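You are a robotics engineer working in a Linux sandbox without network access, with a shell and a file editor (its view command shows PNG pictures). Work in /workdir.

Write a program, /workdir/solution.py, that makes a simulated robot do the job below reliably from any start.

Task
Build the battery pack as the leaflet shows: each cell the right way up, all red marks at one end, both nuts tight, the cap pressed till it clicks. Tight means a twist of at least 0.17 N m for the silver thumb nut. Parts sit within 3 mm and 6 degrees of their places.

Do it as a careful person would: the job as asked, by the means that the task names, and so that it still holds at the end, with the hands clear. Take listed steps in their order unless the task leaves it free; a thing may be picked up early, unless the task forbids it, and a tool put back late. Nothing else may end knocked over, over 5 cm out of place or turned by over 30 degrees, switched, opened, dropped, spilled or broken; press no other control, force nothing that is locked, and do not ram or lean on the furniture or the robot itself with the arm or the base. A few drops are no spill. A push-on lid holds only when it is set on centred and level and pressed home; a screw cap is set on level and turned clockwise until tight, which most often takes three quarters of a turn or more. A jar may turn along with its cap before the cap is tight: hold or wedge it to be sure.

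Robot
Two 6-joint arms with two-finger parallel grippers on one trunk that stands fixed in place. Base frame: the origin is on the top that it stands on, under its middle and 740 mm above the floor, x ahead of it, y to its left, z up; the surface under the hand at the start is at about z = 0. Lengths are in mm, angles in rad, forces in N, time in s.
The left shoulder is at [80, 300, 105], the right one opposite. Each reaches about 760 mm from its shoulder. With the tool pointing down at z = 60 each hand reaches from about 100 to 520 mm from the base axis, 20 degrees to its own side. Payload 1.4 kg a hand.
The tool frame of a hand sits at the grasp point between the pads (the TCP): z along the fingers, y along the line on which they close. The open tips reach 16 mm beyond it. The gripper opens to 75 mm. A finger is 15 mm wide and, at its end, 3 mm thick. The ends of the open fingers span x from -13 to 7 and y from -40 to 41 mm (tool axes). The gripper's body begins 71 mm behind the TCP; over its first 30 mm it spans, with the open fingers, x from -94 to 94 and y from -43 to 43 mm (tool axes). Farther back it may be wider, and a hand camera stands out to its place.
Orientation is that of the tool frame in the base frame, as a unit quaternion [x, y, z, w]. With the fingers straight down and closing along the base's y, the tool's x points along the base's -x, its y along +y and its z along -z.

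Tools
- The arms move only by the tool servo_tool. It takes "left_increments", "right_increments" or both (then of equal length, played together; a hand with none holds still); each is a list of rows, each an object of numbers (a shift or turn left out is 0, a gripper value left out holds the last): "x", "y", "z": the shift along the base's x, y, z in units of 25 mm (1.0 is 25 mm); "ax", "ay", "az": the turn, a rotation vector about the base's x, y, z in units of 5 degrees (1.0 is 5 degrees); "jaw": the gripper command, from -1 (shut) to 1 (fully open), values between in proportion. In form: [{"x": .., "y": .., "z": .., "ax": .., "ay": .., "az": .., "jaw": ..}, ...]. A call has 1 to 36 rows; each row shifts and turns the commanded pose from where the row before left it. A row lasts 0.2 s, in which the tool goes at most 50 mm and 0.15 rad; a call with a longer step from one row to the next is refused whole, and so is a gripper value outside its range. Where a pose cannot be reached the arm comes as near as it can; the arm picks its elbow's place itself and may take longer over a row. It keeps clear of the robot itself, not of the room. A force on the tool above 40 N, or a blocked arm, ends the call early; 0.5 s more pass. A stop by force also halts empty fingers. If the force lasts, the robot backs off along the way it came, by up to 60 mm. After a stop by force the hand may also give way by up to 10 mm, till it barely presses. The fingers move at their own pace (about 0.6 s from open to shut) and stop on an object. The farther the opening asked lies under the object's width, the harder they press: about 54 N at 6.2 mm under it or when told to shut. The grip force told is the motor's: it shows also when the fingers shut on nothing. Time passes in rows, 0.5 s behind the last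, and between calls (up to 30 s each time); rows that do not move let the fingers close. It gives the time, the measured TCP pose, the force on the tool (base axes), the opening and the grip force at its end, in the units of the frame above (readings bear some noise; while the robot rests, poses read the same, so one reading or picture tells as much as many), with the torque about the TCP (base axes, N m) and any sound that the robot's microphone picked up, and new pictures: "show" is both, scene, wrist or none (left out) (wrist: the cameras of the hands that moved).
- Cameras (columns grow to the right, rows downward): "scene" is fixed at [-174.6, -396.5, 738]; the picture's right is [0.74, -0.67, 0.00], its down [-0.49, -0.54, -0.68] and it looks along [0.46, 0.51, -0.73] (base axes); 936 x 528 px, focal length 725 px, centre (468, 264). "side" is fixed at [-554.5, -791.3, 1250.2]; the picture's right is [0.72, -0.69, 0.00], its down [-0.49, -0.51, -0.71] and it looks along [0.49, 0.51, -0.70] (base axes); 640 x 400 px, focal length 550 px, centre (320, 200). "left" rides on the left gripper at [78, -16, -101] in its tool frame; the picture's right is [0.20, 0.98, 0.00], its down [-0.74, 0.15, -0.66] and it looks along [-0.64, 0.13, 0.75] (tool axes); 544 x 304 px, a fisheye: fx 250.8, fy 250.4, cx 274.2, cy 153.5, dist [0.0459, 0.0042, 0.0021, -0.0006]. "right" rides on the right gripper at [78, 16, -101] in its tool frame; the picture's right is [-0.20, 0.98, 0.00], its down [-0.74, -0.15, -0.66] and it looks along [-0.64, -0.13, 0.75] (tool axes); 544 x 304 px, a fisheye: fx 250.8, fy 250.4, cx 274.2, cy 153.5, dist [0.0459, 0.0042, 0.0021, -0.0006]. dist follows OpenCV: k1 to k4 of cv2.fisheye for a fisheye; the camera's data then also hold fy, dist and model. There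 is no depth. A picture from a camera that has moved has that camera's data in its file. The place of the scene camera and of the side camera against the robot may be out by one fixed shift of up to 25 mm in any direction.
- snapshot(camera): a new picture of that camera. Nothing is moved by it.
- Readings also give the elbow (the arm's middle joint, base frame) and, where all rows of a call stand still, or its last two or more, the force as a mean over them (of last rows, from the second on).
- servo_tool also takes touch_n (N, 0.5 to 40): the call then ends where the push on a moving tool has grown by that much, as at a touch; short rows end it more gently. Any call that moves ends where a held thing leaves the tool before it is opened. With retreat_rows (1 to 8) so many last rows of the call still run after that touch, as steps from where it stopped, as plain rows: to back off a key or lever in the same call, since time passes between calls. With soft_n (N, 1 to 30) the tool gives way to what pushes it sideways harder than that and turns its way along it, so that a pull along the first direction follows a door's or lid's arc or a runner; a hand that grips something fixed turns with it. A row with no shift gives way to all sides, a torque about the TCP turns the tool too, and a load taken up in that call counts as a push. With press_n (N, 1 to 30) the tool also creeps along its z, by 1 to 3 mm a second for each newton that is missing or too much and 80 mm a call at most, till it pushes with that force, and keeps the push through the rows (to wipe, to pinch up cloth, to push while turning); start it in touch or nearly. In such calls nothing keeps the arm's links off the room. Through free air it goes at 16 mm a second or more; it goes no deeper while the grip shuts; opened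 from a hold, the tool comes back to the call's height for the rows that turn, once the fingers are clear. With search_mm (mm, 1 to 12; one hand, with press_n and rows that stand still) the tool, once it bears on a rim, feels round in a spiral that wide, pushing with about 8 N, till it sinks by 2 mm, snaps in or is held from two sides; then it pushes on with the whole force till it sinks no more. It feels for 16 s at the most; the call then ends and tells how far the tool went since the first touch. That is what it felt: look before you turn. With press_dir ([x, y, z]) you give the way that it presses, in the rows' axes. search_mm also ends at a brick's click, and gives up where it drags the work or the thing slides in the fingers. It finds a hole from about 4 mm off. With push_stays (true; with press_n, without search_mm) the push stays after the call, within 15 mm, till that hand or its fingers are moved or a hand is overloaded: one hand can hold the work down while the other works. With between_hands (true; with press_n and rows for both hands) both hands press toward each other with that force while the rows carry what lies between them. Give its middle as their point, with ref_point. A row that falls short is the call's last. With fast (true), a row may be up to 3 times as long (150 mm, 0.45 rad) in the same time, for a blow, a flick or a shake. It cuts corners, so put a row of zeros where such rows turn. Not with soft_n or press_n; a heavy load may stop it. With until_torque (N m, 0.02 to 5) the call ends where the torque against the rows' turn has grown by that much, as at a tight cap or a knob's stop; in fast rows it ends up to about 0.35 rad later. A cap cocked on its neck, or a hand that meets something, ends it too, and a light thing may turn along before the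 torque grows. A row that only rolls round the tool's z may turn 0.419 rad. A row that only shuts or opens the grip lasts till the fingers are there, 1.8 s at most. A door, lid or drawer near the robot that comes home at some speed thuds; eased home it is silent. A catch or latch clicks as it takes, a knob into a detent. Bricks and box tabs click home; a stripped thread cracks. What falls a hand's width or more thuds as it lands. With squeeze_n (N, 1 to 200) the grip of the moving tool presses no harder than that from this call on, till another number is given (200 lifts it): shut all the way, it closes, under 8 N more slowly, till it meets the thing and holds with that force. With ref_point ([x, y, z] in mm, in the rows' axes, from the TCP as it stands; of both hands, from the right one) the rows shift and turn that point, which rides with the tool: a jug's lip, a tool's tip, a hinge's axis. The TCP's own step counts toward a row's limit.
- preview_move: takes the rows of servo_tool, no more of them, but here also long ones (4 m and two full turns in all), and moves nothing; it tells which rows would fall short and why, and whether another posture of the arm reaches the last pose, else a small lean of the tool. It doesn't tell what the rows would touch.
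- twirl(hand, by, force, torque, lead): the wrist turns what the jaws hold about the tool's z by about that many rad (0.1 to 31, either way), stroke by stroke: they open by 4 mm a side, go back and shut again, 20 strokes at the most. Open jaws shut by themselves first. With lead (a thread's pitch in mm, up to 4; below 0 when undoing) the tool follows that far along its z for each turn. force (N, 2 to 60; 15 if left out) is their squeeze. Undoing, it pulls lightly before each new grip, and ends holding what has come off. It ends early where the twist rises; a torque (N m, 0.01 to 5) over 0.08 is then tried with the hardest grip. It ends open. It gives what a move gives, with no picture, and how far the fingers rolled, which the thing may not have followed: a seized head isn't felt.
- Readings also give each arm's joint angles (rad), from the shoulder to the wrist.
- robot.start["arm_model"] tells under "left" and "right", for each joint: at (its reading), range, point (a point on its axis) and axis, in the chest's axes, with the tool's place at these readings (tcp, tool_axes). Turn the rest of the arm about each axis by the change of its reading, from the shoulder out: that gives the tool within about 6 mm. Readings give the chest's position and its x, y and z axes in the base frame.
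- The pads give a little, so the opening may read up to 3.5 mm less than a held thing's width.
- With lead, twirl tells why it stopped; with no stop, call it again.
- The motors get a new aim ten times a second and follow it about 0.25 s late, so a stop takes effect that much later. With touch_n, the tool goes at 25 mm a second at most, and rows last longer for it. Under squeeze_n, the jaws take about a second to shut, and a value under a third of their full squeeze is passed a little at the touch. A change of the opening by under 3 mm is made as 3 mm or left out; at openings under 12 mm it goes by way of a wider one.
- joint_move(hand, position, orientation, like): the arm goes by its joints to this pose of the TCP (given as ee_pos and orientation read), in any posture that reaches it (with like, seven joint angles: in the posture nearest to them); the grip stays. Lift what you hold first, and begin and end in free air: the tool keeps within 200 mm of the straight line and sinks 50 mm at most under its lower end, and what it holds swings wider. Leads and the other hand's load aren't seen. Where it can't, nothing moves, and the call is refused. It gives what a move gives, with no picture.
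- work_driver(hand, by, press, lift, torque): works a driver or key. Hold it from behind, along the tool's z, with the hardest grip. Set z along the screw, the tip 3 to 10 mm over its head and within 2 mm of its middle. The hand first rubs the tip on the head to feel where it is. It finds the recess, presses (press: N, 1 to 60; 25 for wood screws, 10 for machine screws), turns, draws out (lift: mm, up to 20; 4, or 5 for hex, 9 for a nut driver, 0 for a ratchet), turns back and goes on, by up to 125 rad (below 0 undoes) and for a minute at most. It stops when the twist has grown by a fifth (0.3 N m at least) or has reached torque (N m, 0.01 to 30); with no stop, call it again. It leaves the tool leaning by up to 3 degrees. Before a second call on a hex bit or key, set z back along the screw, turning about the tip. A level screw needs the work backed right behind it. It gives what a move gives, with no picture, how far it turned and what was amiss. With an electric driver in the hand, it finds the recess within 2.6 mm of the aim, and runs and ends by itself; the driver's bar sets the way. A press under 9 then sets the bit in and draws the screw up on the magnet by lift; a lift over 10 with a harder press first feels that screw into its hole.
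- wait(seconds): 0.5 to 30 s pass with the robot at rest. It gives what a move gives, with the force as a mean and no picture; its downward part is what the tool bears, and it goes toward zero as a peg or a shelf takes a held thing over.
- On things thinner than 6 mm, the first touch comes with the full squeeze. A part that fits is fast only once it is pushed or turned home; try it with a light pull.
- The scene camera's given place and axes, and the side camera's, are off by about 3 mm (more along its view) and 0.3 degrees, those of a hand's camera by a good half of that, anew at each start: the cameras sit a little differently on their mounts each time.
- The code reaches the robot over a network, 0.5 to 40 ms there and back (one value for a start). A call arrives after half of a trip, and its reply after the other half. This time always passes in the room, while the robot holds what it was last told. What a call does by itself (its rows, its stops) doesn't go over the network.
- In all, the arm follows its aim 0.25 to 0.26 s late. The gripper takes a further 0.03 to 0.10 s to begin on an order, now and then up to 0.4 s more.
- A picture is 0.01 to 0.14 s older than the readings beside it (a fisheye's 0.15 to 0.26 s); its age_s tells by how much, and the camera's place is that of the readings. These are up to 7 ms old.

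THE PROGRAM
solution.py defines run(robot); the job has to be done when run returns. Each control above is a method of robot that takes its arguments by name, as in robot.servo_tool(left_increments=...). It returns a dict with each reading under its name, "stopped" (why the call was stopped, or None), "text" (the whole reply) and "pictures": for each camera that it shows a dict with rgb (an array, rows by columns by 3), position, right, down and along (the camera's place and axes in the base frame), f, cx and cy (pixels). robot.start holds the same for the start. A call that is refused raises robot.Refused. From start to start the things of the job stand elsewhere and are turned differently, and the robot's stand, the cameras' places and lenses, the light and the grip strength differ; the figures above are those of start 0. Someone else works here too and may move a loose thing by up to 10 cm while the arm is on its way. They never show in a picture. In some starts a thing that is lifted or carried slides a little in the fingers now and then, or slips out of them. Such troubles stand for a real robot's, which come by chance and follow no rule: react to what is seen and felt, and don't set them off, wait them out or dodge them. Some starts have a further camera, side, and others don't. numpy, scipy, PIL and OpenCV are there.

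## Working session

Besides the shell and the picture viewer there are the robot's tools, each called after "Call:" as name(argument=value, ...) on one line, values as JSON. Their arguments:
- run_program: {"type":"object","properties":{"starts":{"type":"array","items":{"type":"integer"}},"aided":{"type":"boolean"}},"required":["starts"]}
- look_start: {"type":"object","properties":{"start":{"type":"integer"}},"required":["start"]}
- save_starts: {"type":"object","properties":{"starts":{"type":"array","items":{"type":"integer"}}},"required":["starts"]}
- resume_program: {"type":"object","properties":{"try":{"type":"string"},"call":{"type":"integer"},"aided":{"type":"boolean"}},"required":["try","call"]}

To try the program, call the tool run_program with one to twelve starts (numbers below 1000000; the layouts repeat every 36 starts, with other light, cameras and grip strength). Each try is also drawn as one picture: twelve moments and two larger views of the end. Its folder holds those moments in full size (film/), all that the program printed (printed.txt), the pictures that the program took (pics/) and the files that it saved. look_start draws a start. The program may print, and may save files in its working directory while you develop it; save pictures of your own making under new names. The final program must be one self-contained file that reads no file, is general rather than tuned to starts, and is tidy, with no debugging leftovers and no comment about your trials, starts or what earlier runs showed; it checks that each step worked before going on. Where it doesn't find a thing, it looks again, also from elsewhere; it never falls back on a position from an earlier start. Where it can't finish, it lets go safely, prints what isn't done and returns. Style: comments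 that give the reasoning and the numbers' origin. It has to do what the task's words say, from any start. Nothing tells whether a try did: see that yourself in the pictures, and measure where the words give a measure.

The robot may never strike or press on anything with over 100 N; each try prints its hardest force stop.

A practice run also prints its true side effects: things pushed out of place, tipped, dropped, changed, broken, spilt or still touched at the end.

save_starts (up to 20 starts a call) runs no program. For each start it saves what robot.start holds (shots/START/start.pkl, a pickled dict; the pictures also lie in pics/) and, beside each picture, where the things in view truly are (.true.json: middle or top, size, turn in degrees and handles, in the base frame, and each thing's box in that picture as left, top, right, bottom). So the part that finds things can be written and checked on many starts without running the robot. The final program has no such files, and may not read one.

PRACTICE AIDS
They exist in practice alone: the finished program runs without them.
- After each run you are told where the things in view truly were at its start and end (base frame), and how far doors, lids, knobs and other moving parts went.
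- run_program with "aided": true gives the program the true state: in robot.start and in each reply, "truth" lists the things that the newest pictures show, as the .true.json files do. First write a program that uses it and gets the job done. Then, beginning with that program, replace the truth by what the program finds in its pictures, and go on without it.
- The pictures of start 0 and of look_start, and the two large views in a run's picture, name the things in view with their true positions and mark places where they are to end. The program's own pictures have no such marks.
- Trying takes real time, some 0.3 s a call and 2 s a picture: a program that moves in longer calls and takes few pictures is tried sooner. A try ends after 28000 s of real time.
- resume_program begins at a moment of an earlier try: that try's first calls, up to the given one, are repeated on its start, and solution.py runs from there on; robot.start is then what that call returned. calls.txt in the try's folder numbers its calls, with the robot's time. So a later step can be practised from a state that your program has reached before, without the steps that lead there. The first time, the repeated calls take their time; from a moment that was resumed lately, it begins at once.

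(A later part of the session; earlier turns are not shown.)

```bash
cd /workdir && cat src/85_handle.py
```

```text
# ---------------------------------------------------------------- handling

class Handler(Scene):
    """Takes parts and sets them into the case."""

    spoilt = None       # a part whose grip has proved no good

    def ways(self, place, case=None):
        """The ways in, as poses of the part: where it is let go, where it enters, and above."""
        case = self.belief.where(self.case) if case is None else case
        heights = (place.release, (place.release + place.above) / 2, place.above)
        return np.array([[case @ place.pose(z) @ S for z in heights] for S in likenesses(place.kind)])

    def park(self, hand):
        if np.abs(self.belief.joints[hand] - parked(hand)).max() > 0.1:
            self.travel(hand, parked(hand))

    def withdraw(self, hand, by, up=EZ):
        """Draws the hand back in the plane of its fingers, as far as the joints allow."""
        goals = [backed(self.belief.where(hand), part * by, up) for part in (1, 0.8, 0.6, 0.4, 0.2)]
        self.glide(hand, next((M for M in goals if joint_room(ik(M, hand)) > 0), goals[-1]), 60)

    def close_in(self, hand, thing, grip, up=EZ):
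        """Brings the open fingers round a thing, looking at it on the way."""
        def goal(by):
            return backed(self.belief.where(thing) @ grip.tool, by, up)

        self.travel(hand, goal(LIFT), grip.open)
        if not self.see(hand, thing)[0]:
            if thing.parent is None:
                self.refuted.append((thing.kind, self.belief.where(thing)[:2, 3]))
                self.belief.forget(thing)
            raise Lost(f"the {thing.kind} is not where it was")
        M = self.belief.where(thing)
        if thing.parent is None and thing.kind not in ("cell", "panel") and abs(M[2, 3]) < 2.5 and tilt(M) < 5 * DEG:
            self.belief.rest(thing, 0, 0.3, 0.3)
        self.glide(hand, goal(20))
        self.see(hand, thing)
        self.glide(hand, goal(3), 40)
        self.settle(hand, goal(0))
        note('grip miss', np.round(log(inv(goal(0)) @ self.belief.where(hand))[:3], 1))

    def take(self, hand, thing, grip, up=EZ):
        belief, giver = self.belief, thing.parent
        self.close_in(hand, thing, grip, up)
        self.shut(hand, thing, grip)
        if giver:
            self.jaws(giver, 40)
            self.withdraw(giver, LIFT, -belief.where(giver)[:3, 2])
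        else:
            self.withdraw(hand, LIFT)
        self.see(hand, thing)

    def hand_over(self, giver, end, ways):
        """Holds a cell out between the arms, and the other hand takes it by its free end."""
        belief, cell, taker = self.belief, self.held(giver), OTHER[giver]
        choices, free = END_GRIPS[end], end * EZ
        shows = np.tile(np.eye(4), (6000, 1, 1))
        shows[:, :3, :3] = Rotation.random(len(shows), random_state=RNG).as_matrix()
        shows[:, :3, 3] = RNG.uniform((230, -120, 190), (400, 120, 300), (len(shows), 3))
        costs = np.maximum(*(strain(shows @ inv(cell.pose) @ shift(z=-by), giver) for by in (0, LIFT)))
        costs -= SIDE[taker] * (shows[:, 1, :3] @ free)
        tools, room = np.array([grip.tool for grip in choices]), Room(self, giver)
        for i in np.nonzero(costs < -0.3)[0]:
            both = np.maximum(strain(shows[i] @ tools, taker), strain(shows[i] @ shift(*LIFT * free) @ tools, taker))
            costs[i] += np.sort(both)[len(both) // 5] - 10
        best = (np.inf,)
        for i in np.argsort(costs)[:8]:
            q, up = ik(shows[i] @ inv(cell.pose), giver), shows[i, :3, :3] @ free
            if costs[i] < np.inf and room.clearance(q, 40, self.load(giver)) > 12:
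                cost, grip = Planner(self, taker, cell, q).carry(choices, shows[i], ways, best[0], up)
                best = (cost, q, grip, up) if grip else best
        if best[0] == np.inf:
            raise Stuck("the hands cannot meet")
        _, q, grip, up = best
        note('show', fk(q, giver)[:3, 3].round(), up.round(1), round(best[0], 2))
        self.travel(giver, q)
        self.see(giver, cell)
        self.take(taker, cell, grip, up)
        self.park(giver)

    def plan(self, place, things):
        """The best of some parts for a place: cost, hand, part and grip."""
        ways, need, best, serves = self.ways(place), -1 if place.flipped else 1, (np.inf, None, None, None), {}
        for thing, hand in itertools.product(things, HANDS):
            M, planner = self.belief.where(thing), Planner(self, hand, thing)
            plans = [(0, GRIPS[thing.kind], ways)]
            if thing.kind == "cell":
                lying, upper = abs(M[2, 2]) < 0.7, int(np.sign(M[2, 2]))
                serves = serves or {h: Planner(self, h, thing).serves(END_GRIPS[need], ways) for h in HANDS}
                plans = [(0, END_GRIPS[need], ways)] if upper == need and not lying else []
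                # Each hand-over changes the hand and the end that is held. Standing cells are kept for
                # the places that need none.
                for end, choices in (SIDE_GRIPS if lying else {upper: END_GRIPS[upper]}).items():
                    plans.append((4 * (lying != place.flipped)
                                  + (8 + serves[hand] if end == need else 4 + serves[OTHER[hand]]), choices, None))
            for extra, choices, onward in plans:
                cost, grip = planner.carry(choices, M, onward, best[0] - extra)
                best = (cost + extra, hand, thing, grip) if grip else best
        return best

    def shut(self, hand, thing, grip):
        belief, before = self.belief, self.belief.where(hand)
        width = self.grasps[hand] = self.jaws(hand, 0)
        note('width', width, 'of', grip.width)
        if not grip.width - 4.5 < width < grip.width + 2.5:
            raise Stuck(f"the fingers missed the {thing.kind}")
        # The pads centre and align the part; along them it stays about where it was.
        pads = grip.tool @ shift(z=TIP - 4)
        crept = adjoint(grip.tool) @ log(inv(before) @ belief.where(hand))
        belief.grasp(thing, hand, spread_at(pads, 0.4, 3, 0.4, 6, 1.5, 6) + 0.4 * np.outer(crept, crept))
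        self.spoilt = None
        off = log(inv(shift(z=TIP - 4)) @ thing.pose @ pads)
        J = np.zeros((6, len(belief.cov)))
        J[:, thing.slot] = adjoint(inv(pads))
        belief.learn(J[1::2], -off[1::2], (0.25, 1.2 * DEG, 1.2 * DEG))

    def miss(self, thing, goal):
        """How far a part is from a pose in the case, in the case's axes."""
        now = inv(self.belief.where(self.case)) @ self.belief.where(thing)
        return np.r_[(now - goal)[:3, 3], rotvec(now @ inv(goal))]

    def lower(self, hand, place, z, slack=1.8):
        """Lowers the held part to a height, with a light push. False if it is caught above it."""
        def above():
            return self.miss(self.held(hand), place.pose(z))[2]

        self.play({hand: self.line(hand, shift(z=-above() - 2) @ self.aims[hand], 25)})
        note('lower', z, self.miss(self.held(hand), place.pose(z))[:3].round(1))
        return above() < slack

    def goes_in(self, hand, place):
        depths = [*np.arange(place.entry - 5, place.release + 3, -12), place.release]
        return all(self.lower(hand, place, z) for z in depths)

    def way_in(self, hand, place):
        """The number of the best way in for the part as it is held, or None."""
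        thing = self.held(hand)
        return Planner(self, hand, thing).put_down(Grip(inv(thing.pose), self.width(hand), 0, 0), self.ways(place))[1]

    def approach(self, hand, place):
        """Brings the held part over its place, after a look at the pack. Returns the tool's pose as a
        function of the part's height, and how the part is turned."""
        belief, thing, way = self.belief, self.held(hand), self.way_in(hand, place)
        if way is None:
            raise Stuck(f"the {thing.kind} cannot be brought to its place in this grip")
        turned = likenesses(place.kind)[way]

        def goal(z):
            return belief.where(self.case) @ place.pose(z) @ turned @ inv(thing.pose)

        # A frame, board or cover in the hand hides the pack, so that is looked at from beside it.
        sides = [shift(z=abs(y) / 7) @ goal(max(place.above, 110) if y else place.above) @ shift(y=y * SIDE[hand])
                 for y in (0, 65, -65)[place.kind in SLABS:]]
        for M in sides:
            if strain(M, hand) < np.inf and Room(self, hand).clearance(ik(M, hand), self.width(hand), self.load(hand)) > -1:
                self.travel(hand, M)
                if self.see(hand, self.case, thing)[0]:
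                    break
        else:
            raise Lost("the case is not where it was")
        if np.linalg.norm((goal(place.above) - belief.where(hand))[:3, 3]) > 12:
            self.travel(hand, goal(place.above))
        return goal, turned

    def enter(self, hand, place, goal):
        """The joints slip by about a millimetre at a time, more than some parts have room for. One that is caught
        on a rim is lifted and tried again, each time where the hole is likeliest after the tries so far."""
        thing, hover = self.held(hand), place.entry + 4
        reach = 0 if place.kind in ("cell", "nut") else thing.shape.corners[:, :2].max()
        offsets = grid(*[np.arange(-4, 4.1, 0.25)] * 2)
        odds, jammed = 1 / (2 + (offsets ** 2).sum(1)) ** 2, 0
        if place.entry - place.seat < 11:
            # Sight cannot tell so shallow a hole from its rim, so the part is first set on the rim on purpose.
            self.glide(hand, shift(*4.5 * self.belief.where(self.case)[:3, 1]) @ goal(hover), 40)
            self.see(hand, self.case, thing)
            if not self.lower(hand, place, place.entry - 4, 0):
                self.belief.touch(thing, self.case, place.entry - 0.4)      # the links flex by that much
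                note('touch', self.miss(thing, place.pose(place.entry))[:3].round(1))
            self.glide(hand, shift(z=6) @ self.belief.where(hand), 40)
        for k in range(24):
            aside = shift(*self.belief.where(self.case)[:2, :2] @ offsets[odds.argmax()])
            self.glide(hand, aside @ goal(hover), 40)
            if k % 3 == 0 or jammed:
                self.settle(hand, aside @ goal(hover), 1.2, 4, reach)
                self.see(hand, self.case, thing)
            if jammed > 2 or abs(self.width(hand) - self.grasps[hand]) > 2.5:
                break
            self.settle(hand, aside @ goal(hover), 0.7, 6, reach)
            note('hover', self.miss(thing, place.pose(hover))[:3].round(1))
            if self.goes_in(hand, place):
                return
            miss = self.miss(thing, place.pose(place.entry))
            jammed += miss[2] < -3
            odds *= 1 - 0.75 * np.exp(-((offsets - miss[:2]) ** 2).sum(1) / 0.8)
            self.glide(hand, shift(z=4 - miss[2]) @ self.belief.where(hand), 40)
        self.spoilt = thing
        raise Stuck(f"the {thing.kind} does not go in")

    def release(self, hand, place, turned):
        """Lets go, and looks whether the part sits in its place. If not, it counts as loose again."""
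        belief, thing = self.belief, self.held(hand)
        seat = place.pose(place.release if place.kind == "nut" else place.seat) @ turned
        self.jaws(hand, self.width(hand) + 9)
        belief.reset(thing, self.case, seat, spread(1, 1, 2, 4, 4, 2))
        shown = False
        for by in (30, 25, 25):
            if not shown:
                self.withdraw(hand, by)
                shown = self.see(hand, self.case, thing)[1]
        miss = self.miss(thing, seat)
        note('seated', shown, miss[:3].round(1), (miss[3:] / DEG).round(1))
        if not shown or np.linalg.norm(miss[:2]) > 2.7 or abs(miss[2]) > 2.7 or np.linalg.norm(miss[3:5]) > 5 * DEG:
            belief.hand_to(thing, None, spread(1, 1, 1, 2, 2, 2))
            raise Stuck(f"the {thing.kind} does not sit in its place")
        belief.reset(thing, self.case, seat, spread(0.25, 0.25, 0.5, 0.3, 0.3, 0.2))
        thing.place = place

    def insert(self, hand, place):
        goal, turned = self.approach(hand, place)
        self.enter(hand, place, goal)
        self.release(hand, place, turned)
```

```bash
cd /workdir && cat src/87_table.py src/88_fasten.py
```

```text
# ------------------------------------------------------ moving things about

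SITES = range(166, 400, 12), range(-132, 133, 12), range(0, 360, 15)      # x, y and heading of the pack
FEET = np.array([(-40, 0)] + [arm_base(hand)[:2] for hand in HANDS])        # the robot's own parts


def footprint_gap(poses, points):
    """How far the nearest of some points is from the case's outline, for each of its poses."""
    local = (points[..., :2] - poses[..., None, :2, 3]) @ poses[..., :2, :2]
    return np.linalg.norm(np.maximum(np.abs(local) - (LONG[1], WIDE[1]), 0), axis=-1).min(-1)


class Mover(Handler):
    """Sets things down elsewhere on the table, and gets the part for a place into a hand."""

    def spots(self, thing, xs, ys, headings, but=()):
        """Poses on the bare table that leave room round a thing, and a price for having little."""
        free = self.bare.astype(np.uint8)
        for other in self.belief.things:
            if other not in (*but, *self.belief.family(thing)):
                fill(free, carry(self.belief.where(other), other.shape.corners), 0)
        room = cv2.distanceTransform(free, cv2.DIST_L2, 5) * CELL
        poses = np.array([shift(x, y) for x, y in grid(xs, ys)])[:, None] @ [turn(z=a * DEG) for a in headings]
        poses, low, high = poses.reshape(-1, 4, 4), thing.shape.corners.min(0), thing.shape.corners.max(0)
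        plan = grid(np.linspace(low[0], high[0], 11), np.linspace(low[1], high[1], 5), (0,), (1,))
        cells = ((poses @ plan.T)[:, :2].transpose(0, 2, 1) - MAP_XY[0, 0]) / CELL
        margins = sample(room, cells[..., ::-1]).min(1)
        return poses[margins > 9], 3 * ramp(margins[margins > 9], 45, 9) ** 2

    def relocate(self, thing, poses, prices, bound=np.inf):
        """Carries a thing to the best of some poses on the table, if that costs less than a bound."""
        cheapest = np.argsort(prices)[:400]
        poses, prices, best = poses[cheapest], prices[cheapest], (bound, None, None, None)
        ways = np.stack([shift(z=z) @ poses for z in (1, 16, LIFT)], 1)
        for hand in () if not len(poses) else [thing.parent] if thing.parent else HANDS:
            planner = Planner(self, hand, thing)
            cost, grip = ((0, Grip(inv(thing.pose), self.width(hand), 0, 0)) if thing.parent else
                          planner.carry(GRIPS[thing.kind], self.belief.where(thing), ways, best[0], prices=prices))
            way = planner.put_down(grip, ways, prices=prices)[1] if grip else None
            best = best if way is None else (cost, hand, grip, poses[way])
        cost, hand, grip, spot = best
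        if grip:
            note('relocate', thing.kind, hand, round(cost, 2), 'pitch', round(np.arccos(-grip.tool[2, 2]) / DEG), grip.tool[:3, 3].round())
            self.park(OTHER[hand])
            if not thing.parent:
                self.take(hand, thing, grip)
            self.set_down(hand, spot)
        return grip is not None

    def set_down(self, hand, M):
        belief, thing = self.belief, self.held(hand)
        note('set down', M[:3, 3], round(heading(M) / DEG))
        self.travel(hand, shift(z=LIFT) @ M @ inv(thing.pose))
        self.see(hand, thing)
        self.glide(hand, shift(z=12) @ M @ inv(thing.pose), 50)
        self.glide(hand, shift(z=-1.5) @ M @ inv(thing.pose), 20)
        note('height', belief.where(thing)[2, 3].round(1))
        self.jaws(hand, self.width(hand) + 12)
        belief.hand_to(thing, None, spread(2.5, 2.5, 3, 3, 3, 2))
        belief.rest(thing, M[2, 3], 0.2, 0.1)
        self.withdraw(hand, LIFT)
        self.see(hand, thing)

    def put_aside(self, thing, site=None):
        """Sets a part down well clear of the pack, or of its future site, where it can later be put in from."""
        site = self.belief.where(self.case) if site is None else site
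        poses, prices = self.spots(thing, range(100, 461, 20), range(-400, 601, 20), range(0, 360, 30))
        moved = np.linalg.norm((poses - self.belief.where(thing))[:, :2, 3], axis=1)
        room = footprint_gap(site, poses[:, None, :2, 3]) - thing.shape.solids[0].radius
        prices += 3 * ramp(np.linalg.norm(poses[:, None, :2, 3] - FEET, axis=2), 220, 130).sum(1)
        prices += moved / 300 + 6 * ramp(moved, 130, 40) * (thing.parent is None) + 12 * ramp(room, 70, 0) ** 2
        taken = [t.place for t in self.seated()]
        ways = self.ways(next(p for p in PLACES if p.kind == thing.kind and p not in taken), site)
        onward = np.full(len(poses), 6.0)
        for hand, grip in itertools.product(HANDS, GRIPS[thing.kind]):
            cost = grip.cost + strain(ways @ grip.tool, hand).max(1).min()
            if cost < onward.min() + 0.7:
                onward = np.minimum(onward, cost + strain(poses @ grip.tool, hand))
        return self.relocate(thing, poses, prices + onward)

    def shut_in(self, thing, site):
        """Whether a part would be hard to get at with the pack built at a site, all else being gone."""
        belief, M = self.belief, self.belief.where(thing)
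        if footprint_gap(site, M[None, :2, 3]) > 130:
            return False
        real, costs = (belief.things, self.ground), []
        belief.things, self.ground = [thing], self.ground.copy()
        for top in (0, 66 if thing.kind in ("cell", "panel") else STUD_TOP):
            fill(self.ground, carry(site, SHAPES["case"].corners), top)
            costs.append(min(Planner(self, hand, thing).carry(grips_on(thing.kind, M), M)[0] for hand in HANDS))
        belief.things, self.ground = real
        return costs[1] > costs[0] + 3

    def site_case(self):
        """Moves the case to a site that suits the arms better, after the flat parts that would be in its way."""
        if self.case.parent is None:
            now, things = site_cost(self.belief.where(self.case)), self.loose()
            flat = [t for t in things if t.kind not in ("cell", "panel") and self.belief.where(t)[2, 3] < 4.5]
            poses, prices = self.spots(self.case, *SITES, flat)
            gaps = np.array([footprint_gap(poses, carry(self.belief.where(t), t.shape.skin[::13])) for t in things])
            needs = np.array([[30.0 * (t in flat)] for t in things])       # how much room each part needs
            dues = np.array([6 if t not in flat else 2 if t.kind in SLABS else 0.8 for t in things])
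            prices += site_cost(poses)
            for _ in range(12):
                totals = prices + dues @ (gaps < needs)
                note('site', round(now, 1), len(prices) and round(totals.min(), 1))
                if not (totals < now - 1).any():
                    return
                best = totals.argmin()
                site = poses[best]
                cramped = [i for i, t in enumerate(things) if gaps[i, best] >= needs[i] and self.shut_in(t, site)]
                if not cramped:
                    break
                needs[cramped, 0] = gaps[cramped, best] + 10
            for thing, close in zip(things, gaps[:, best] < needs[:, 0]):
                if close and thing in flat:
                    self.put_aside(self.uppermost(thing), site)
        poses, prices = self.spots(self.case, *SITES)
        if self.case.parent is None:
            prices += 4 * ramp(np.linalg.norm(poses[:, :2, 3] - site[:2, 3], axis=1), 0, 60)
        self.relocate(self.case, poses, prices + site_cost(poses), np.inf if self.case.parent else now + 2)

    def make_room(self, thing):
        """Moves a flat neighbour, or else the pack, away from a part that no hand can get at."""
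        at = self.belief.where(thing)[None, :2, 3]
        gaps = {t: np.linalg.norm(carry(self.belief.where(t), t.shape.skin)[:, :2] - at, axis=1).min()
                for t in self.loose() if t is not thing and t.kind not in ("cell", "panel")}
        if self.shut_in(thing, self.belief.where(self.case)) and not self.astray(thing):
            poses, prices = self.spots(self.case, *SITES)
            if self.relocate(self.case, poses, prices + site_cost(poses) + 20 * ramp(footprint_gap(poses, at), 130, 30)):
                return True
        return any(self.put_aside(t) for t in sorted(gaps, key=gaps.get) if gaps[t] < 60)

    def uppermost(self, thing):
        """The part itself, or the one that lies on it."""
        points = carry(self.belief.where(thing), thing.shape.skin) + 3 * EZ
        for other in self.loose():
            over = [(self.belief.where(other), solid) for solid in other.shape.solids]
            if (other is not thing and other.kind not in ("cell", "panel")
                    and hidden(points[0] + 3000 * EZ, points, over, -1).mean() > 0.01):
                return other
        return thing

    def seek(self, kind):
        """Looks round for a kind of part. If none shows, a slab that lies raised is moved, as it may hide one."""
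        self.survey()
        if not self.loose(kind):
            heights = {t: middle(t.kind, self.belief.where(t))[2] - t.shape.solids[0].centre[2]
                       for t in self.loose() if t.kind in SLABS}
            raised = sorted((t for t in heights if heights[t] > 3), key=lambda t: t.kind != "cover")
            if not any(self.put_aside(self.uppermost(t)) for t in raised):
                self.missing[kind] += 1

    def fetch(self, place):
        """Takes a part for a place, or does what has to be done before that."""
        things = self.loose(place.kind)
        if not things:
            return self.seek(place.kind)
        things = [t for t in things if self.astray(t)] or things
        cost, hand, thing, grip = self.plan(place, [t for t in things if self.uppermost(t) is t])
        if grip:
            note('plan', place.kind, hand, round(cost, 2), 'pitch', round(np.arccos(np.clip(-grip.tool[2, 2], -1, 1)) / DEG), grip.tool[:3, 3].round())
            self.park(OTHER[hand])
            self.take(hand, thing, grip)
        elif not (place.kind not in ("cell", "panel") and any(self.put_aside(self.uppermost(t)) for t in things)
                  or self.failures and any(map(self.make_room, things))):
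            raise Lost(f"no hand can get at the {place.kind}")

    def bring(self, place):
        """Gets a part for a place into a hand, in a grip that it can be put in with. Returns that hand."""
        for _ in range(9):
            hand = next(filter(self.held, HANDS), None)
            thing = self.held(hand) if hand else None
            fit = thing and thing.kind == place.kind and thing is not self.spoilt and self.way_in(hand, place) is not None
            if thing is None:
                self.fetch(place)
            elif thing.kind == "cell":
                end, need = int(np.sign(inv(thing.pose)[2, 3])), -1 if place.flipped else 1
                if end == need and abs(thing.pose[2, 2]) > 0.7 and fit:
                    return hand
                self.hand_over(hand, -end, self.ways(place) if -end == need else None)
            elif fit:
                return hand
            elif not self.put_aside(thing):
                break
        raise Stuck(f"no {place.kind} could be brought")
# ------------------------------------------------------------- nuts and cap

PITCH = 1.0         # mm a turn, as the 6 mm studs have it
TWIST = 0.3         # N m; the task's 0.17 and a margin for the friction in the wrist's reading
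NUT_GRIP = GRIPS["nut"][0]


class Fastener(Mover):
    """Turns the nuts and presses the cap on."""

    def hold(self, hand, end):
        """Holds the pack by one end, lest it turn along with a nut."""
        _, grip = Planner(self, hand, self.case).carry(HOLDS[end], self.belief.where(self.case))
        if grip is None:
            raise Stuck("the pack cannot be held where it stands")
        self.close_in(hand, self.case, grip)
        if abs(self.jaws(hand, 0) - grip.width) > 4:
            raise Lost("the fingers missed the pack")
        self.belief.shake(self.case, spread(1.5, 1.5, 0.5, 1, 1, 1.5))

    def let_go(self, hand):
        self.jaws(hand, self.width(hand) + 16)
        self.belief.shake(self.case, spread(1.5, 1.5, 0.5, 1, 1, 1.5))
        self.belief.rest(self.case, 0, 0.2, 0.1)
        self.withdraw(hand, LIFT)
        self.park(hand)

    def turners(self, place):
        """The hand that turns a nut, which is the one nearer to it, and the one that holds the pack."""
        stud = carry(self.belief.where(self.case), (place.x, 0, 0))
        return sorted(HANDS, key=lambda hand: np.linalg.norm(stud - arm_base(hand)))

    def screw(self, hand, nut, turns):
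        """Turns a nut that is on its stud clockwise, stroke by stroke. True once it is tight."""
        belief = self.belief

        def tool(angle, lift=0):
            # A nut's own heading is of no account, and it is never quite as low as it may seem.
            x, y, z = belief.where(nut)[:3, 3]
            return shift(x, y, z + lift) @ turn(z=angle) @ NUT_GRIP.tool

        def sweep(start, end, step, lift=0, **options):
            angles = np.linspace(start, end, int(abs(end - start) / step) + 2)[1:]
            return self.play({hand: [fk(self.as_read(hand, tool(a, lift)), hand) for a in angles]}, **options)

        def angle_now():
            return low + (heading(belief.where(hand) @ inv(NUT_GRIP.tool)) - low + 1) % (2 * np.pi) - 1

        angles, room = np.arange(0, 360, 4) * DEG, Room(self, hand, belief.family(self.case))
        postures = ik(np.array([tool(a) for a in angles]), hand)
        free = [joint_room(q) > 0.1 and room.clearance(q, NUT_GRIP.open) > 8 for q in postures]
        spans = [(free[i:] + free[:i] + [False]).index(False) for i in range(len(free))]
        low = angles[np.argmax(spans)]
        high = low + (max(spans) - 1) * 4 * DEG
        note('span', round(low / DEG), round(high / DEG))
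        if high - low < 45 * DEG:
            raise Stuck("the hand has no room to turn the nut")
        self.travel(hand, tool(high, 25), NUT_GRIP.open)
        self.see(hand, self.case, nut)
        self.glide(hand, tool(high), 40)
        left, tight = turns * 2 * np.pi, False
        while True:
            self.settle(hand, tool(high), 1, 4, 0)
            if abs(self.jaws(hand, 0) - NUT_GRIP.width) > 3:
                raise Lost("the nut is not on its stud")
            # A stop comes 0.25 s late, so the last turn and a half go slowly.
            near = nut.pose[2, 3] < nut.place.seat + 1.5 * PITCH
            end = max(low, high - left)
            while not tight and angle_now() > end + 4 * DEG:
                before = angle_now()
                stop = sweep(before, end, 0.04 if near else 0.13, -2, until_torque=TWIST)
                note('stroke', round((before - angle_now()) / DEG), stop, self.reply[hand + '_moment'], nut.pose[2, 3].round(1))
                # A stop may come from friction. A tight nut stops the hand twice in one place.
                tight = bool(stop) and before - angle_now() < 12 * DEG and before < high - 2 * DEG
            done = high - angle_now()
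            left -= done
            nut.pose[2, 3] = max(nut.pose[2, 3] - PITCH * done / (2 * np.pi), nut.place.seat)
            self.jaws(hand, NUT_GRIP.open)
            if tight or left < 20 * DEG:
                break
            sweep(angle_now(), high, 0.13)
        self.withdraw(hand, LIFT)
        self.see(hand, self.case, nut)
        note('nut', nut.pose[:3, 3].round(1), tight)
        return tight

    def run_down(self, place, tight):
        """Screws a nut down until it is tight, or else to within a millimetre or two of the cover."""
        nut = next(t for t in self.seated() if t.place is place)
        hand, holder = self.turners(place)
        self.park(hand)
        self.hold(holder, -np.sign(place.x))
        for _ in range(3):
            turns = (nut.pose[2, 3] - place.seat) / PITCH
            stopped = self.screw(hand, nut, turns + (3 if tight else -1))
            done = nut.pose[2, 3] < place.seat + 2 and (stopped or not tight)
            if done:
                break
        self.park(hand)
        self.let_go(holder)
        if not done:
            raise Stuck("the nut does not go down")

    def goes_in(self, hand, place):
        """The cap slips 2 mm over its plug and then has to be pressed. The arm gives by about 2 mm for each
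        newton, so the aim sinks in small steps, by 60 mm at most, until the click is heard."""
        if place.kind != "cap":
            return super().goes_in(hand, place)
        if not self.lower(hand, place, place.entry - 2, 1.2):
            return False
        clicked, rest = False, self.reply[hand + "_contact_force"][2]
        for _ in range(24):
            stop = self.play({hand: self.line(hand, shift(z=-2.5) @ self.aims[hand], 10)})
            clicked = any(word in str(self.reply.get("heard")) for word in ("snap", "click"))
            note('press', self.miss(self.held(hand), place.pose(93)).round(2), self.reply[hand + '_contact_force'], clicked)
            if clicked or stop or self.reply[hand + "_contact_force"][2] - rest > 30:
                break
        self.glide(hand, self.belief.where(hand), 20)
        return clicked
```

```bash
cd /workdir && cat src/90_job.py; cat dev/harness.py dev/xrun.py dev/all.py dev/sub.py
```

```text
# --------------------------------------------------------------------- job

TRIES = 6           # for each step


class Job(Fastener):
    def fit(self, place):
        self.insert(self.bring(place), place)

    def steps(self):
        """Words and deeds, in the leaflet's order. One nut alone would lever the cover up as it is tightened,
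        so the first is only run near the cover and is tightened last."""
        *parts, first, second, cap = PLACES
        fits = {place: (f"put in the {place.kind} at x {place.x}, y {place.y} of the case", self.fit, place)
                for place in PLACES}
        return ([("find the parts", self.survey), ("set the case between the arms", self.site_case)]
                + [fits[place] for place in parts]
                + [fits[first], ("run the first nut down", self.run_down, first, False),
                   fits[second], ("tighten the second nut", self.run_down, second, True),
                   ("tighten the first nut", self.run_down, first, True), fits[cap]])

    def back_off(self):
        """Frees the hands from wherever a failure left them. A part in a hand stays there."""
        for hand in sorted(HANDS, key=lambda h: self.held(h) is not None):
            tool = self.belief.where(hand)
            if self.held(hand) is None and np.abs(self.belief.joints[hand] - parked(hand)).max() > 0.1:
                self.jaws(hand, self.width(hand) + 12)
                self.withdraw(hand, LIFT, EZ if tool[2, 3] < 170 else -tool[:3, 2])
            elif tool[2, 3] < 170:
                self.withdraw(hand, LIFT)
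            self.park(hand)

    def attempt(self, deed, *arguments):
        """Does a step. After a failure it backs off, looks round if something was lost, and tries again."""
        trouble, lost = None, False
        for self.failures in range(TRIES):
            try:
                if trouble:
                    self.back_off()
                if lost and deed != self.survey:
                    self.survey()
                lost = False
                return deed(*arguments)
            except Stuck as failure:
                trouble, lost = failure, lost or isinstance(failure, Lost)
                note('FAILED', failure)
                print(f"{self.reply['t']:.0f} s: {failure}")
        raise trouble

    def finish(self):
        """Sets down whatever is still held and draws both hands clear."""
        self.back_off()
        for hand in filter(self.held, HANDS):
            thing = self.held(hand)
            poses, prices = self.spots(thing, range(100, 461, 20), range(-400, 401, 20), range(0, 360, 30))
            if thing.kind == "cell":
                poses = poses @ shift(z=CELL_HALF) @ (FLIP if inv(thing.pose)[2, 3] < 0 else np.eye(4))
            self.relocate(thing, poses, prices)
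            self.park(hand)


def run(robot):
    job = Job(robot)
    steps = job.steps()
    try:
        while steps:
            job.attempt(*steps[0][1:])
            del steps[0]
        print("The pack is built.")
    except Stuck as failure:
        print(f"Stopped, as {failure}. Not done:", *(words for words, *_ in steps), sep="\n  ")
    try:
        job.attempt(job.finish)
    except Stuck as failure:
        print(f"The hands could not be drawn clear, as {failure}.")
import pickle,os,sys,time,json,traceback
np.set_printoptions(precision=2,suppress=True,linewidth=170)
cv2.setNumThreads(1)
try:
    import ctypes
        for _n in ('openblas_set_num_threads','scipy_openblas_set_num_threads64_','scipy_openblas_set_num_threads','openblas_set_num_threads64_'):
            if hasattr(ctypes.CDLL(_l),_n): getattr(ctypes.CDLL(_l),_n)(1)
except Exception: pass
class Tap:
    """dev wrapper: counts calls, logs replies"""
    def __init__(s,robot,n=0): s._r=robot;s.start=robot.start;s.Refused=robot.Refused;s.n=n;s.f=open('trace.txt','w')
    def __getattr__(s,name):
        def f(**k):
            r=getattr(s._r,name)(**k);s.n+=1
            if name=='preview_move': s.f.write(f"{s.n} preview {r['text'][:150]}\n");return r
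            extra=[l for l in r['text'].split('\n') if l.split(':')[0].split('_')[0] not in('t','left','right','chest position','chest axes') and 'joints allow' not in l and 'picture' not in l]
            hs=[h for h in HANDS if h+'_increments' in k or k.get('hand')==h]
            who='>'.join(fr.name for fr in traceback.extract_stack()[:-1] if fr.name not in('run','call','play','<module>') and 'solution' in fr.filename)
            s.f.write(f"{s.n} t{r.get('t')} {who} n{len(k.get(hs[0]+'_increments',[]))} { {a:b for a,b in k.items() if 'incr' not in a} or ''} "+' '.join(f"{h[0]}{np.round(r[h+'_ee_pos'],1).tolist()} F{np.round(r[h+'_contact_force']).astype(int).tolist()} w{r[h+'_gripper_width']}" for h in hs)+f" {r['stopped'] or ''} {' | '.join(extra)}\n");s.f.flush()
            return r
        return f
TAP=[None]
def note(*a):
    t=' '.join(str(x) for x in a);TAP[0].f.write('   # '+t+'\n');TAP[0].f.flush()
_observe=Belief.observe
def _obs(self,view,thing,*a,**k):
    self.aim(view);M0=self.where(thing);C0=view.camera;cov=self.cov.copy()
    J=self.jacobian(thing)-adjoint(inv(M0)@view.camera)@self.camera_jacobian(view.hand);prior=J@self.cov@J.T+fit_floor(thing.shape,carry(inv(M0),C0[:3,3]))
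    bl=[(self.where(t),t.kind) for t in self.things if t is not thing]
    f=_observe(self,view,thing,*a,**k)
    if TAP[0] and 'survey' not in [fr.name for fr in traceback.extract_stack()]:
        d=log(inv(M0)@f.pose);os.makedirs('fits',exist_ok=True);n=TAP[0].n;i=len(os.listdir('fits'))
        note(f"fit{i} {view.hand[0]} {thing.kind} q{f.quality:.2f} n{f.count} {'ok' if f.good else 'BAD'} d{np.round(d[:3],1).tolist()} {np.round(d[3:]/DEG,1).tolist()} sd{np.round(np.sqrt(np.diag(prior))[:3],1).tolist()}")
        v={k:x for k,x in view.__dict__.items() if k not in('unhidden','robot','rgb')};v['camera']=C0;v['rgb']=cv2.imencode('.png',view.rgb)[1]
        pickle.dump(dict(v=v,kind=thing.kind,guess=M0,prior=prior,pose=f.pose,bl=bl,q=f.quality,n=n,held=thing.parent if thing.parent in HANDS else None,true={h:self.true_joints(h,view.joints[h]) for h in HANDS}),open(f'fits/{i:03d}.pkl','wb'))
    return f
Belief.observe=_obs
class _P(pickle.Pickler):
    def persistent_id(s,o):
        if isinstance(o,Tap): return 'robot'
class _U(pickle.Unpickler):
    def persistent_load(s,i): return TAP[0]
    def find_class(s,m,n): return globals()[n] if n in globals() and not m.startswith(('numpy','builtins','cv2')) else super().find_class(m,n)
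def keep(job,tag):
    import types
    m=sys.modules.setdefault(Belief.__module__,types.ModuleType(Belief.__module__))
    for k,v in list(globals().items()):
        if isinstance(v,type): setattr(m,k,v)
    st=dict(job.__dict__);st['reply']={k:v for k,v in st['reply'].items() if k!='pictures'};st['ground']=st['ground'].astype(np.float32)
    os.makedirs('keep',exist_ok=True);_P(open(f'keep/{TAP[0].n:04d}_{tag}.pkl','wb')).dump(st)
def begin(robot,cls):
    """fresh start, or the kept state named in /workdir/resume.txt if this is a resumed try"""
    if robot.start['t']<0.5: TAP[0]=Tap(robot);return cls(TAP[0]),False
    f=open('/workdir/resume.txt').read().strip();TAP[0]=Tap(robot,int(os.path.basename(f)[:4]))
    job=cls.__new__(cls);job.__dict__.update(_U(open(f,'rb')).load());upgrade(job);return job,True
def upgrade(job):
    for t in job.belief.things:
        if t.place: t.place=next(p for p in PLACES if (p.kind,p.x,p.y)==(t.place.kind,t.place.x,t.place.y))
    b=job.belief
    if len(b.arms)==48:
        b.arms=np.insert(b.arms,[24]*6+[48]*6,0)
        for ax in (0,1): b.cov=np.insert(b.cov,[24]*6+[48]*6,0,ax)
        for i in [*range(24,30),*range(54,60)]: b.cov[i,i]=1e-4
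        for t in b.things: t.slot=slice(t.slot.start+12,t.slot.stop+12)
def run(robot):
    job,res=begin(robot,Job)
    if not res: job.step=0
    steps=job.steps();times=[]
    try:
        while job.step<min(len(steps),LAST):
            note('STEP',job.step,steps[job.step][0]);t=job.reply['t'];c=time.process_time()
            job.attempt(*steps[job.step][1:])
            job.step+=1;keep(job,f's{job.step}');times.append(round(job.reply['t']-t))
        print('built' if job.step==len(steps) else 'ended',job.reply['t'],'cpu',round(time.process_time()),'MB',__import__('resource').getrusage(0).ru_maxrss>>10)
    except Stuck as e: print('STOPPED at',job.step,steps[job.step][0],e)
    note('times',times)
    if LAST>2: job.attempt(job.finish)
LAST=99
def sub(p,*pairs):
    p='/workdir/src/'+p if not p.startswith('/') else p
    s=open(p).read()
    for a,b in pairs:
        assert s.count(a)==1,(p,s.count(a),a)
        s=s.replace(a,b)
    open(p,'w').write(s)
def cut(p,a,b,new):
    p='/workdir/src/'+p;s=open(p).read();i=s.index(a);j=s.index(b,i) if b else len(s)
    open(p,'w').write(s[:i]+new+s[j:])
```

```bash
cd /workdir && cat src/30_views.py src/35_shapes.py
```

```text
# ---------------------------------------------------------------- pictures

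def ramp(x, zero, one):
    return np.clip((x - zero) / (one - zero), 0, 1)


def hues(low, high, saturation):
    """How far a colour lies in a band of hues (degrees) and is strong enough."""
    def grade(h, s, v):
        off = np.abs((h - (low + high) / 2 + 180) % 360 - 180) - (high - low) / 2
        return ramp(off, 6, 0) * ramp(s, saturation - 0.2, saturation) * ramp(s * v, 0.06, 0.14)
    return grade


def greys(low, high):
    def grade(h, s, v):
        return ramp(s * v, 0.22 + 0.1 * v, 0.1 + 0.1 * v) * ramp(v, low - 0.2, low) * ramp(v, high + 0.2, high)
    return grade


# Graded 0 to 1 from hue, saturation and value, with the bare table at value 1. The bands are wide,
# as the cameras differ and a bright one washes the colours out.
COLOURS = {
    "any": lambda h, s, v: np.ones_like(v),
    "red": hues(-18, 7, 0.45), "orange": hues(12, 34, 0.62), "copper": hues(10, 28, 0.55), "brass": hues(25, 60, 0.55),
    "yellow": hues(43, 62, 0.72), "green": hues(115, 155, 0.35), "teal": hues(165, 195, 0.42),
    "blue": hues(208, 238, 0.42), "wood": hues(26, 46, 0.32),
    "black": greys(0, 0.5), "dark": greys(0, 0.9), "pale": greys(0.55, 9), "white": greys(1.2, 9),
    "table": lambda h, s, v: ramp(s, 0.2, 0.12) * ramp(v, 0.62, 0.72) * ramp(v, 1.35, 1.25),
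    "light": lambda h, s, v: v * (1 - s), "bright": lambda h, s, v: v,
}
COLOUR_NAMES = list(COLOURS)


def sample(image, uv, method=cv2.INTER_LINEAR):
    flat = np.nan_to_num(uv).astype(np.float32).reshape(-1, 2)
    count = len(flat)
    flat = np.pad(flat, ((0, -count % 1024), (0, 0))).reshape(-1, 1024, 2)
    out = cv2.remap(image, flat, None, method, borderMode=cv2.BORDER_REPLICATE)
    return out.reshape((-1,) + image.shape[2:])[:count].reshape(uv.shape[:-1] + image.shape[2:])


def read_joints(reply, hand):
    """The joint readings are rounded and the pose is noisy; together they are better than either."""
    raw, side = reply[hand + "_joint angles"], SIDE[hand]
    q = np.array([-side * raw[0], raw[1], raw[3] - np.pi / 2, raw[4], side * (raw[5] - np.pi / 2), -side * raw[6]])
    J = joint_twists(q, hand)[:3]
    miss = carry(inv(fk(q, hand)), reply[hand + "_ee_pos"])
    return q + J.T @ np.linalg.solve(J @ J.T + np.eye(3) * (0.25 / (0.04 * DEG)) ** 2, miss)


def camera_mount(reply, hand):
    picture = reply["pictures"][hand]
    u, _, vt = np.linalg.svd(np.array([picture[k] for k in ("right", "down", "along")]).T)
    return inv(read_pose(reply, hand)) @ pose(u @ vt, picture["position"])


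class View:
    """A picture of a hand's fisheye camera, with the readings that go with it."""

    def __init__(self, reply, hand):
        picture = reply["pictures"][hand]
        self.hand, self.rgb = hand, np.ascontiguousarray(picture["rgb"])
        self.focal = np.array([picture["f"], picture["fy"]])
        self.centre = np.array([picture["cx"], picture["cy"]])
        self.dist = np.asarray(picture["dist"])
        self.size = np.array(self.rgb.shape[1::-1])
        self.joints = {h: read_joints(reply, h) for h in HANDS}
        self.widths = {h: reply[h + "_gripper_width"] for h in HANDS}
        self.camera = self.robot = self.white = self.unhidden = None

    def radius(self, angle):
        a, k = angle * angle, self.dist
        return angle * (1 + a * (k[0] + a * (k[1] + a * (k[2] + a * k[3]))))

    def pixels(self, local):
        r = np.hypot(local[..., 0], local[..., 1]) + 1e-9
        return self.centre + self.focal * local[..., :2] * (self.radius(np.arctan2(r, local[..., 2])) / r)[..., None]

    def project(self, points):
        return self.pixels(carry(inv(self.camera), points))

    def rays(self, uv):
        """Unit sight lines in the camera's axes."""
        xy = (uv - self.centre) / self.focal
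        r = np.linalg.norm(xy, axis=-1) + 1e-9
        table = np.linspace(0, 1.5, 300)
        angle = np.interp(r, self.radius(table), table)
        return np.concatenate([xy * (np.sin(angle) / r)[..., None], np.cos(angle)[..., None]], -1)

    def ground(self, uv, z=0.0):
        """Where sight lines meet a level plane; far off for those that do not."""
        rays, eye = self.rays(uv) @ self.camera[:3, :3].T, self.camera[:3, 3]
        return eye + rays * ((eye[2] - z) / np.maximum(-rays[..., 2:], 0.02))

    def inside(self, uv, border=3):
        """The lens leaves the picture's corners black, beyond 66 degrees."""
        return (((uv > border) & (uv < self.size - 1 - border)).all(-1)
                & (np.linalg.norm((uv - self.centre) / self.focal, axis=-1) < 1.15))

    def free(self):
        """Per pixel, 1 where the robot does not stand in the picture."""
        if self.unhidden is None:
            w, h = self.size // 4
            uv = grid(np.arange(h) * 4 + 1.5, np.arange(w) * 4 + 1.5)[:, ::-1]
            far = carry(self.camera, 900 * self.rays(uv))
            clear = self.inside(uv, 0) & ~hidden(self.camera[:3, 3], far, self.robot, 2.5)
            self.unhidden = clear.reshape(h, w).astype(np.float32)
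        return cv2.resize(self.unhidden, tuple(self.size))

    def dazzled(self):
        """Whether the camera is so bright that the table and white things look alike."""
        return self.white.max() > 215

    def balanced(self, gamma=1.0):
        """Colours scaled so that the bare table reads 1, 1, 1."""
        return cv2.LUT(self.rgb, np.float32((np.arange(256)[:, None, None] / self.white) ** gamma))

    @functools.lru_cache(maxsize=4)
    def linear(self):
        """Blur mixes light, so edges lie in their true places once the gamma of 2.2 is undone."""
        return self.balanced(2.2)

    @functools.lru_cache(maxsize=4)
    def hsv(self):
        return cv2.split(cv2.cvtColor(cv2.GaussianBlur(self.balanced(), (0, 0), 0.6), cv2.COLOR_RGB2HSV))

    @functools.lru_cache(maxsize=20)
    def colour(self, name):
        return COLOURS[name](*self.hsv()).astype(np.float32)


def table_colour(views):
    """The commonest greyish colour on the table in front of the robot."""
    found = []
    for view in views:
        points = np.c_[grid(np.arange(100, 460, 8), np.arange(-450, 600, 8)), np.zeros(45 * 132)]
        uv = view.project(points)
        found.append(sample(view.rgb, uv[view.inside(uv) & (sample(view.free(), uv) > 0.99)]))
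    found = np.concatenate(found).astype(float)
    found = found[(found.min(1) > 0.72 * found.max(1)) & (found.min(1) > 45)]
    level = np.median(found.mean(1))
    return np.median(found[np.abs(found.mean(1) / level - 1) < 0.15], axis=0)
# ------------------------------------------------------------------ shapes

EX, EY, EZ = np.eye(3)
FLAT = np.zeros(3)


class Shape:
    """A part as the edges that a camera can see of it, and as solids.

    An edge sample has a place, a tangent, the way into its own face, that face's normal and the
    normal of the face beyond it, the colours on its two sides and which side is lighter (if known).
    """

    def __init__(self):
        self.samples, self.tubes, self.solids, self.raised = [], [], [], []

    def edge(self, at, tangent, inward, normal, beyond, colour, outside="any", lighter=0, crease=True,
             window=(0, 0, 0, 0)):
        self.samples.append(np.r_[at, tangent, inward, normal, beyond, COLOUR_NAMES.index(colour),
                                  COLOUR_NAMES.index(outside), lighter, crease, window])

    def line(self, a, b, step, trim, *rest, **more):
        a, b = np.asarray(a, float), np.asarray(b, float)
        length = np.linalg.norm(b - a)
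        count = max(2, int((length - 2 * trim) / step) + 1)
        for t in np.linspace(trim, length - trim, count) if length > 2 * trim + 1 else ():
            self.edge(a + t * unit(b - a), unit(b - a), *rest, **more)

    def box(self, xs, ys, zs, colour, step=7, trim=2.0, lighter=0, raised=False, crease=True):
        solid = cuboid(xs, ys, zs)
        (self.raised if raised else self.solids).append(solid)
        ends, axes = np.array([xs, ys, zs], float), np.eye(3)
        for face, other, run in itertools.permutations(range(3)):
            for i, j in itertools.product((0, 1), repeat=2):
                a, b = np.zeros(3), np.zeros(3)
                a[face] = b[face] = ends[face, i]
                a[other] = b[other] = ends[other, j]
                a[run], b[run] = ends[run]
                beyond = axes[other] * (2 * j - 1)
                self.line(a, b, step, trim, -beyond, axes[face] * (2 * i - 1), beyond, colour,
                          lighter=lighter, crease=crease and face == 2)

    def patch(self, xs, ys, z, colour, outside, step=4, lighter=0):
        for x, sign in zip(xs, (1, -1)):
            self.line((x, ys[0], z), (x, ys[1], z), step, 2, sign * EX, EZ, FLAT, colour, outside, lighter)
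        for y, sign in zip(ys, (1, -1)):
            self.line((xs[0], y, z), (xs[1], y, z), step, 2, sign * EY, EZ, FLAT, colour, outside, lighter)

    @staticmethod
    def ring(x, y, z, r, count):
        for angle in (np.arange(count) + 0.5) * 2 * np.pi / count:
            out = np.array([np.cos(angle), np.sin(angle), 0])
            yield np.array([x, y, z]) + r * out, np.cross(EZ, out), out

    def spot(self, x, y, z, r, colour, outside, count=8, lighter=0, up=1):
        for at, tangent, out in self.ring(x, y, z, r, count):
            self.edge(at, tangent, -out, up * EZ, FLAT, colour, outside, lighter)

    def bore(self, x, y, zs, r, colour, count=12, lighter=1):
        """A hole right through: the near rim and, through it, the far wall's end."""
        for near, far, up in ((zs[1], zs[0], EZ), (zs[0], zs[1], -EZ)):
            for at, tangent, out in self.ring(x, y, near, r, count):
                self.edge(at, tangent, out, up, -out, colour, lighter=lighter, crease=False)
                self.edge(at + (far - near) * EZ, tangent, up, -out, -up, colour, lighter=lighter,
                          crease=False, window=(x, y, near, r - 0.7))

    def cylinder(self, x, y, zs, r, colour, count=16, ends=(True, True), step=6, lighter=0, raised=False):
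        (self.raised if raised else self.solids).append(prism(x, y, r, zs))
        self.tubes += [(x, y, z, r, COLOUR_NAMES.index(colour), lighter)
                       for z in np.linspace(zs[0] + 2, zs[1] - 2, max(2, int((zs[1] - zs[0]) / step)))]
        for z, up, shown in zip(zs, (-EZ, EZ), ends):
            for at, tangent, out in self.ring(x, y, z, r, count) if shown else ():
                self.edge(at, tangent, -out, up, out, colour, lighter=lighter)
                self.edge(at, tangent, -up, out, up, colour, lighter=lighter, crease=False)

    def done(self):
        self.samples, self.tubes = np.array(self.samples), np.array(self.tubes).reshape(-1, 6)
        self.solids += self.raised
        self.skin = np.concatenate([s.skin(4) for s in self.solids])
        self.corners = np.concatenate([s.corners for s in self.solids])
        return self

    def facing(self, eye):
        """The samples that face an eye given in the part's axes, with the cylinders' outlines."""
        s = self.samples.copy()
        sight = unit(eye - s[:, :3])
        crease = (sight * s[:, 12:15]).sum(1) > 0.03
        keep = ((sight * s[:, 9:12]).sum(1) > 0.03) & (~crease | (s[:, 18] > 0))
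        s[crease, 16], s[crease, 17] = s[crease, 15], 0
        through = s[:, :2] + sight[:, :2] * ((s[:, 21] - s[:, 2]) / (sight[:, 2] + 1e-9))[:, None]
        keep &= (s[:, 22] == 0) | (np.linalg.norm(through - s[:, 19:21], axis=1) < s[:, 22])
        out, t = [s[keep]], self.tubes
        to = np.c_[eye[:2] - t[:, :2], np.zeros(len(t))]
        lean = (t[:, 3] / np.linalg.norm(to, axis=1))[:, None]
        for side in (1, -1):
            radial = unit(to) * lean + side * np.cross(EZ, unit(to)) * np.sqrt(np.abs(1 - lean ** 2))
            rows = np.zeros((len(t), s.shape[1]))
            rows[:, :3], rows[:, 5], rows[:, 6:9] = t[:, :3] + t[:, 3:4] * radial, 1, -radial
            rows[:, 15], rows[:, 17] = t[:, 4], t[:, 5]
            # Seen nearly end on, a glossy side mirrors what is behind it and shows no outline.
            out.append(rows[np.linalg.norm(to, axis=1) > 0.45 * np.abs(eye[2] - t[:, 2]) + t[:, 3]])
        s = np.concatenate(out)
        lifted = s[:, :3] + 1.5 * unit(eye - s[:, :3])
        return s[~hidden(eye, lifted, [(np.eye(4), solid) for solid in self.raised], -0.6)]


# The sizes below were measured in the hand cameras' pictures. A part's origin is the middle of its
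# underside (a cell's: its middle, with the red end up) and the red marks lie toward -x.
LONG, WIDE = (-70, 70), (-29, 29)
CELL_HOLES = [(x, y) for x in (-36, -12, 12, 36) for y in (-12, 12)]
STUDS = (-60, 60)
CASE_TOP, SLEEVE_TOP, STUD_TOP, SLOT_Y = 30, 62, 103, 25.4
CELL_RADIUS, CELL_HALF, PLUG_X = 9, 32.5, -12


def red_marks(shape, z, outside):
    for ys in ((13.5, 23.5), (-23.5, -13.5)):
        shape.patch((-68, -52), ys, z, "red", outside, step=3)


def case_shape():
    s = Shape()
    s.box(LONG, WIDE, (0, CASE_TOP), "dark", trim=6)
    red_marks(s, CASE_TOP, "dark")
    for x, y in CELL_HOLES:
        for at, tangent, out in s.ring(x, y, CASE_TOP, 9.5, 12):
            s.edge(at, tangent, out, EZ, FLAT, "dark", lighter=1)
    for x in STUDS:
        s.cylinder(x, 0, (CASE_TOP, SLEEVE_TOP), 5.5, "dark", ends=(False, False), raised=True)
        s.cylinder(x, 0, (SLEEVE_TOP, STUD_TOP), 3, "any", count=8, ends=(False, True), raised=True)
    return s.done()


def cell_shape():
    s = Shape()
    s.cylinder(0, 0, (-CELL_HALF, 19.5), CELL_RADIUS, "teal", ends=(False, False), step=4)
    for at, tangent, out in s.ring(0, 0, -CELL_HALF, CELL_RADIUS, 16):
        s.edge(at, tangent, EZ, out, -EZ, "teal", crease=False)
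    s.spot(0, 0, -CELL_HALF, 6.7, "any", "any", count=14, up=-1)
    s.cylinder(0, 0, (19.5, 32), CELL_RADIUS, "red", ends=(False, True), step=3)
    for at, tangent, out in s.ring(0, 0, 19.5, CELL_RADIUS, 16):
        s.edge(at, tangent, EZ, out, FLAT, "red", "teal")
    s.spot(0, 0, CELL_HALF, 4, "any", "red", count=10)
    return s.done()


def panel_shape():
    s = Shape()
    s.box((-45, 45), (-1, 1), (0, 50), "yellow", step=4, crease=False)
    return s.done()


def frame_shape():
    s = Shape()
    s.box(LONG, WIDE, (0, 5.3), "pale", trim=6, lighter=1)
    for x, y in CELL_HOLES:
        s.bore(x, y, (0, 5.3), 9.5, "pale")
    for x in STUDS:
        s.bore(x, 0, (0, 5.3), 3.3, "pale", count=10)
    return s.done()


def board_shape():
    s = Shape()
    s.box(LONG, WIDE, (0, 3.5), "green", step=5, trim=5, crease=False)
    red_marks(s, 3.5, "green")
    for x in STUDS:
        s.bore(x, 0, (0, 3.5), 3.3, "green", count=10, lighter=0)
    for x in (-30, -18, -6, 6):
        s.patch((x - 4.5, x + 4.5), (5.7, 16.3), 5, "dark", "green", step=3)
    s.patch((24, 36), (-2, 10), 5, "dark", "green", step=3)
    return s.done()


def cover_shape():
    s = Shape()
    s.box(LONG, WIDE, (0, 9), "dark", step=5, trim=6)
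    red_marks(s, 9, "dark")
    for x in STUDS:
        s.spot(x, 0, 9, 3.2, "dark", "dark", count=10, lighter=-1)
    s.box((PLUG_X - 7.8, PLUG_X + 7.8), (-3.8, 3.8), (9, 17.5), "brass", step=2.5, raised=True)
    return s.done()


def plate_shape(colour, half):
    s = Shape()
    s.box((-half, half), (-22.5, 22.5), (0, 2.2), "copper", step=4, trim=3, crease=False)
    s.box((2.5 - half, half - 2.5), (-16.7, 16.7), (2.2, 11.8), colour, step=4, raised=True)
    s.spot(0, 0, 12, 3.7, "brass", colour)
    return s.done()


def nut_shape():
    s = Shape()
    s.cylinder(0, 0, (2, 12), 12.3, "any", count=28, step=3)      # it mirrors, so it may look dark too
    for z, up in ((0, -1), (12, 1)):
        s.spot(0, 0, z, 3.2, "any", "any", count=12, lighter=-1, up=up)
    return s.done()


def cap_shape():
    s = Shape()
    s.box((-10.7, 10.7), (-6.5, 6.5), (0, 13.7), "orange", step=2.5)
    return s.done()


SHAPES = {"case": case_shape(), "cell": cell_shape(), "panel": panel_shape(), "frame": frame_shape(),
          "board": board_shape(), "cover": cover_shape(), "red plate": plate_shape("red", 10),
          "black plate": plate_shape("dark", 10), "blue plate": plate_shape("blue", 22),
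          "nut": nut_shape(), "cap": cap_shape()}
SLABS = ("frame", "board", "cover")
```

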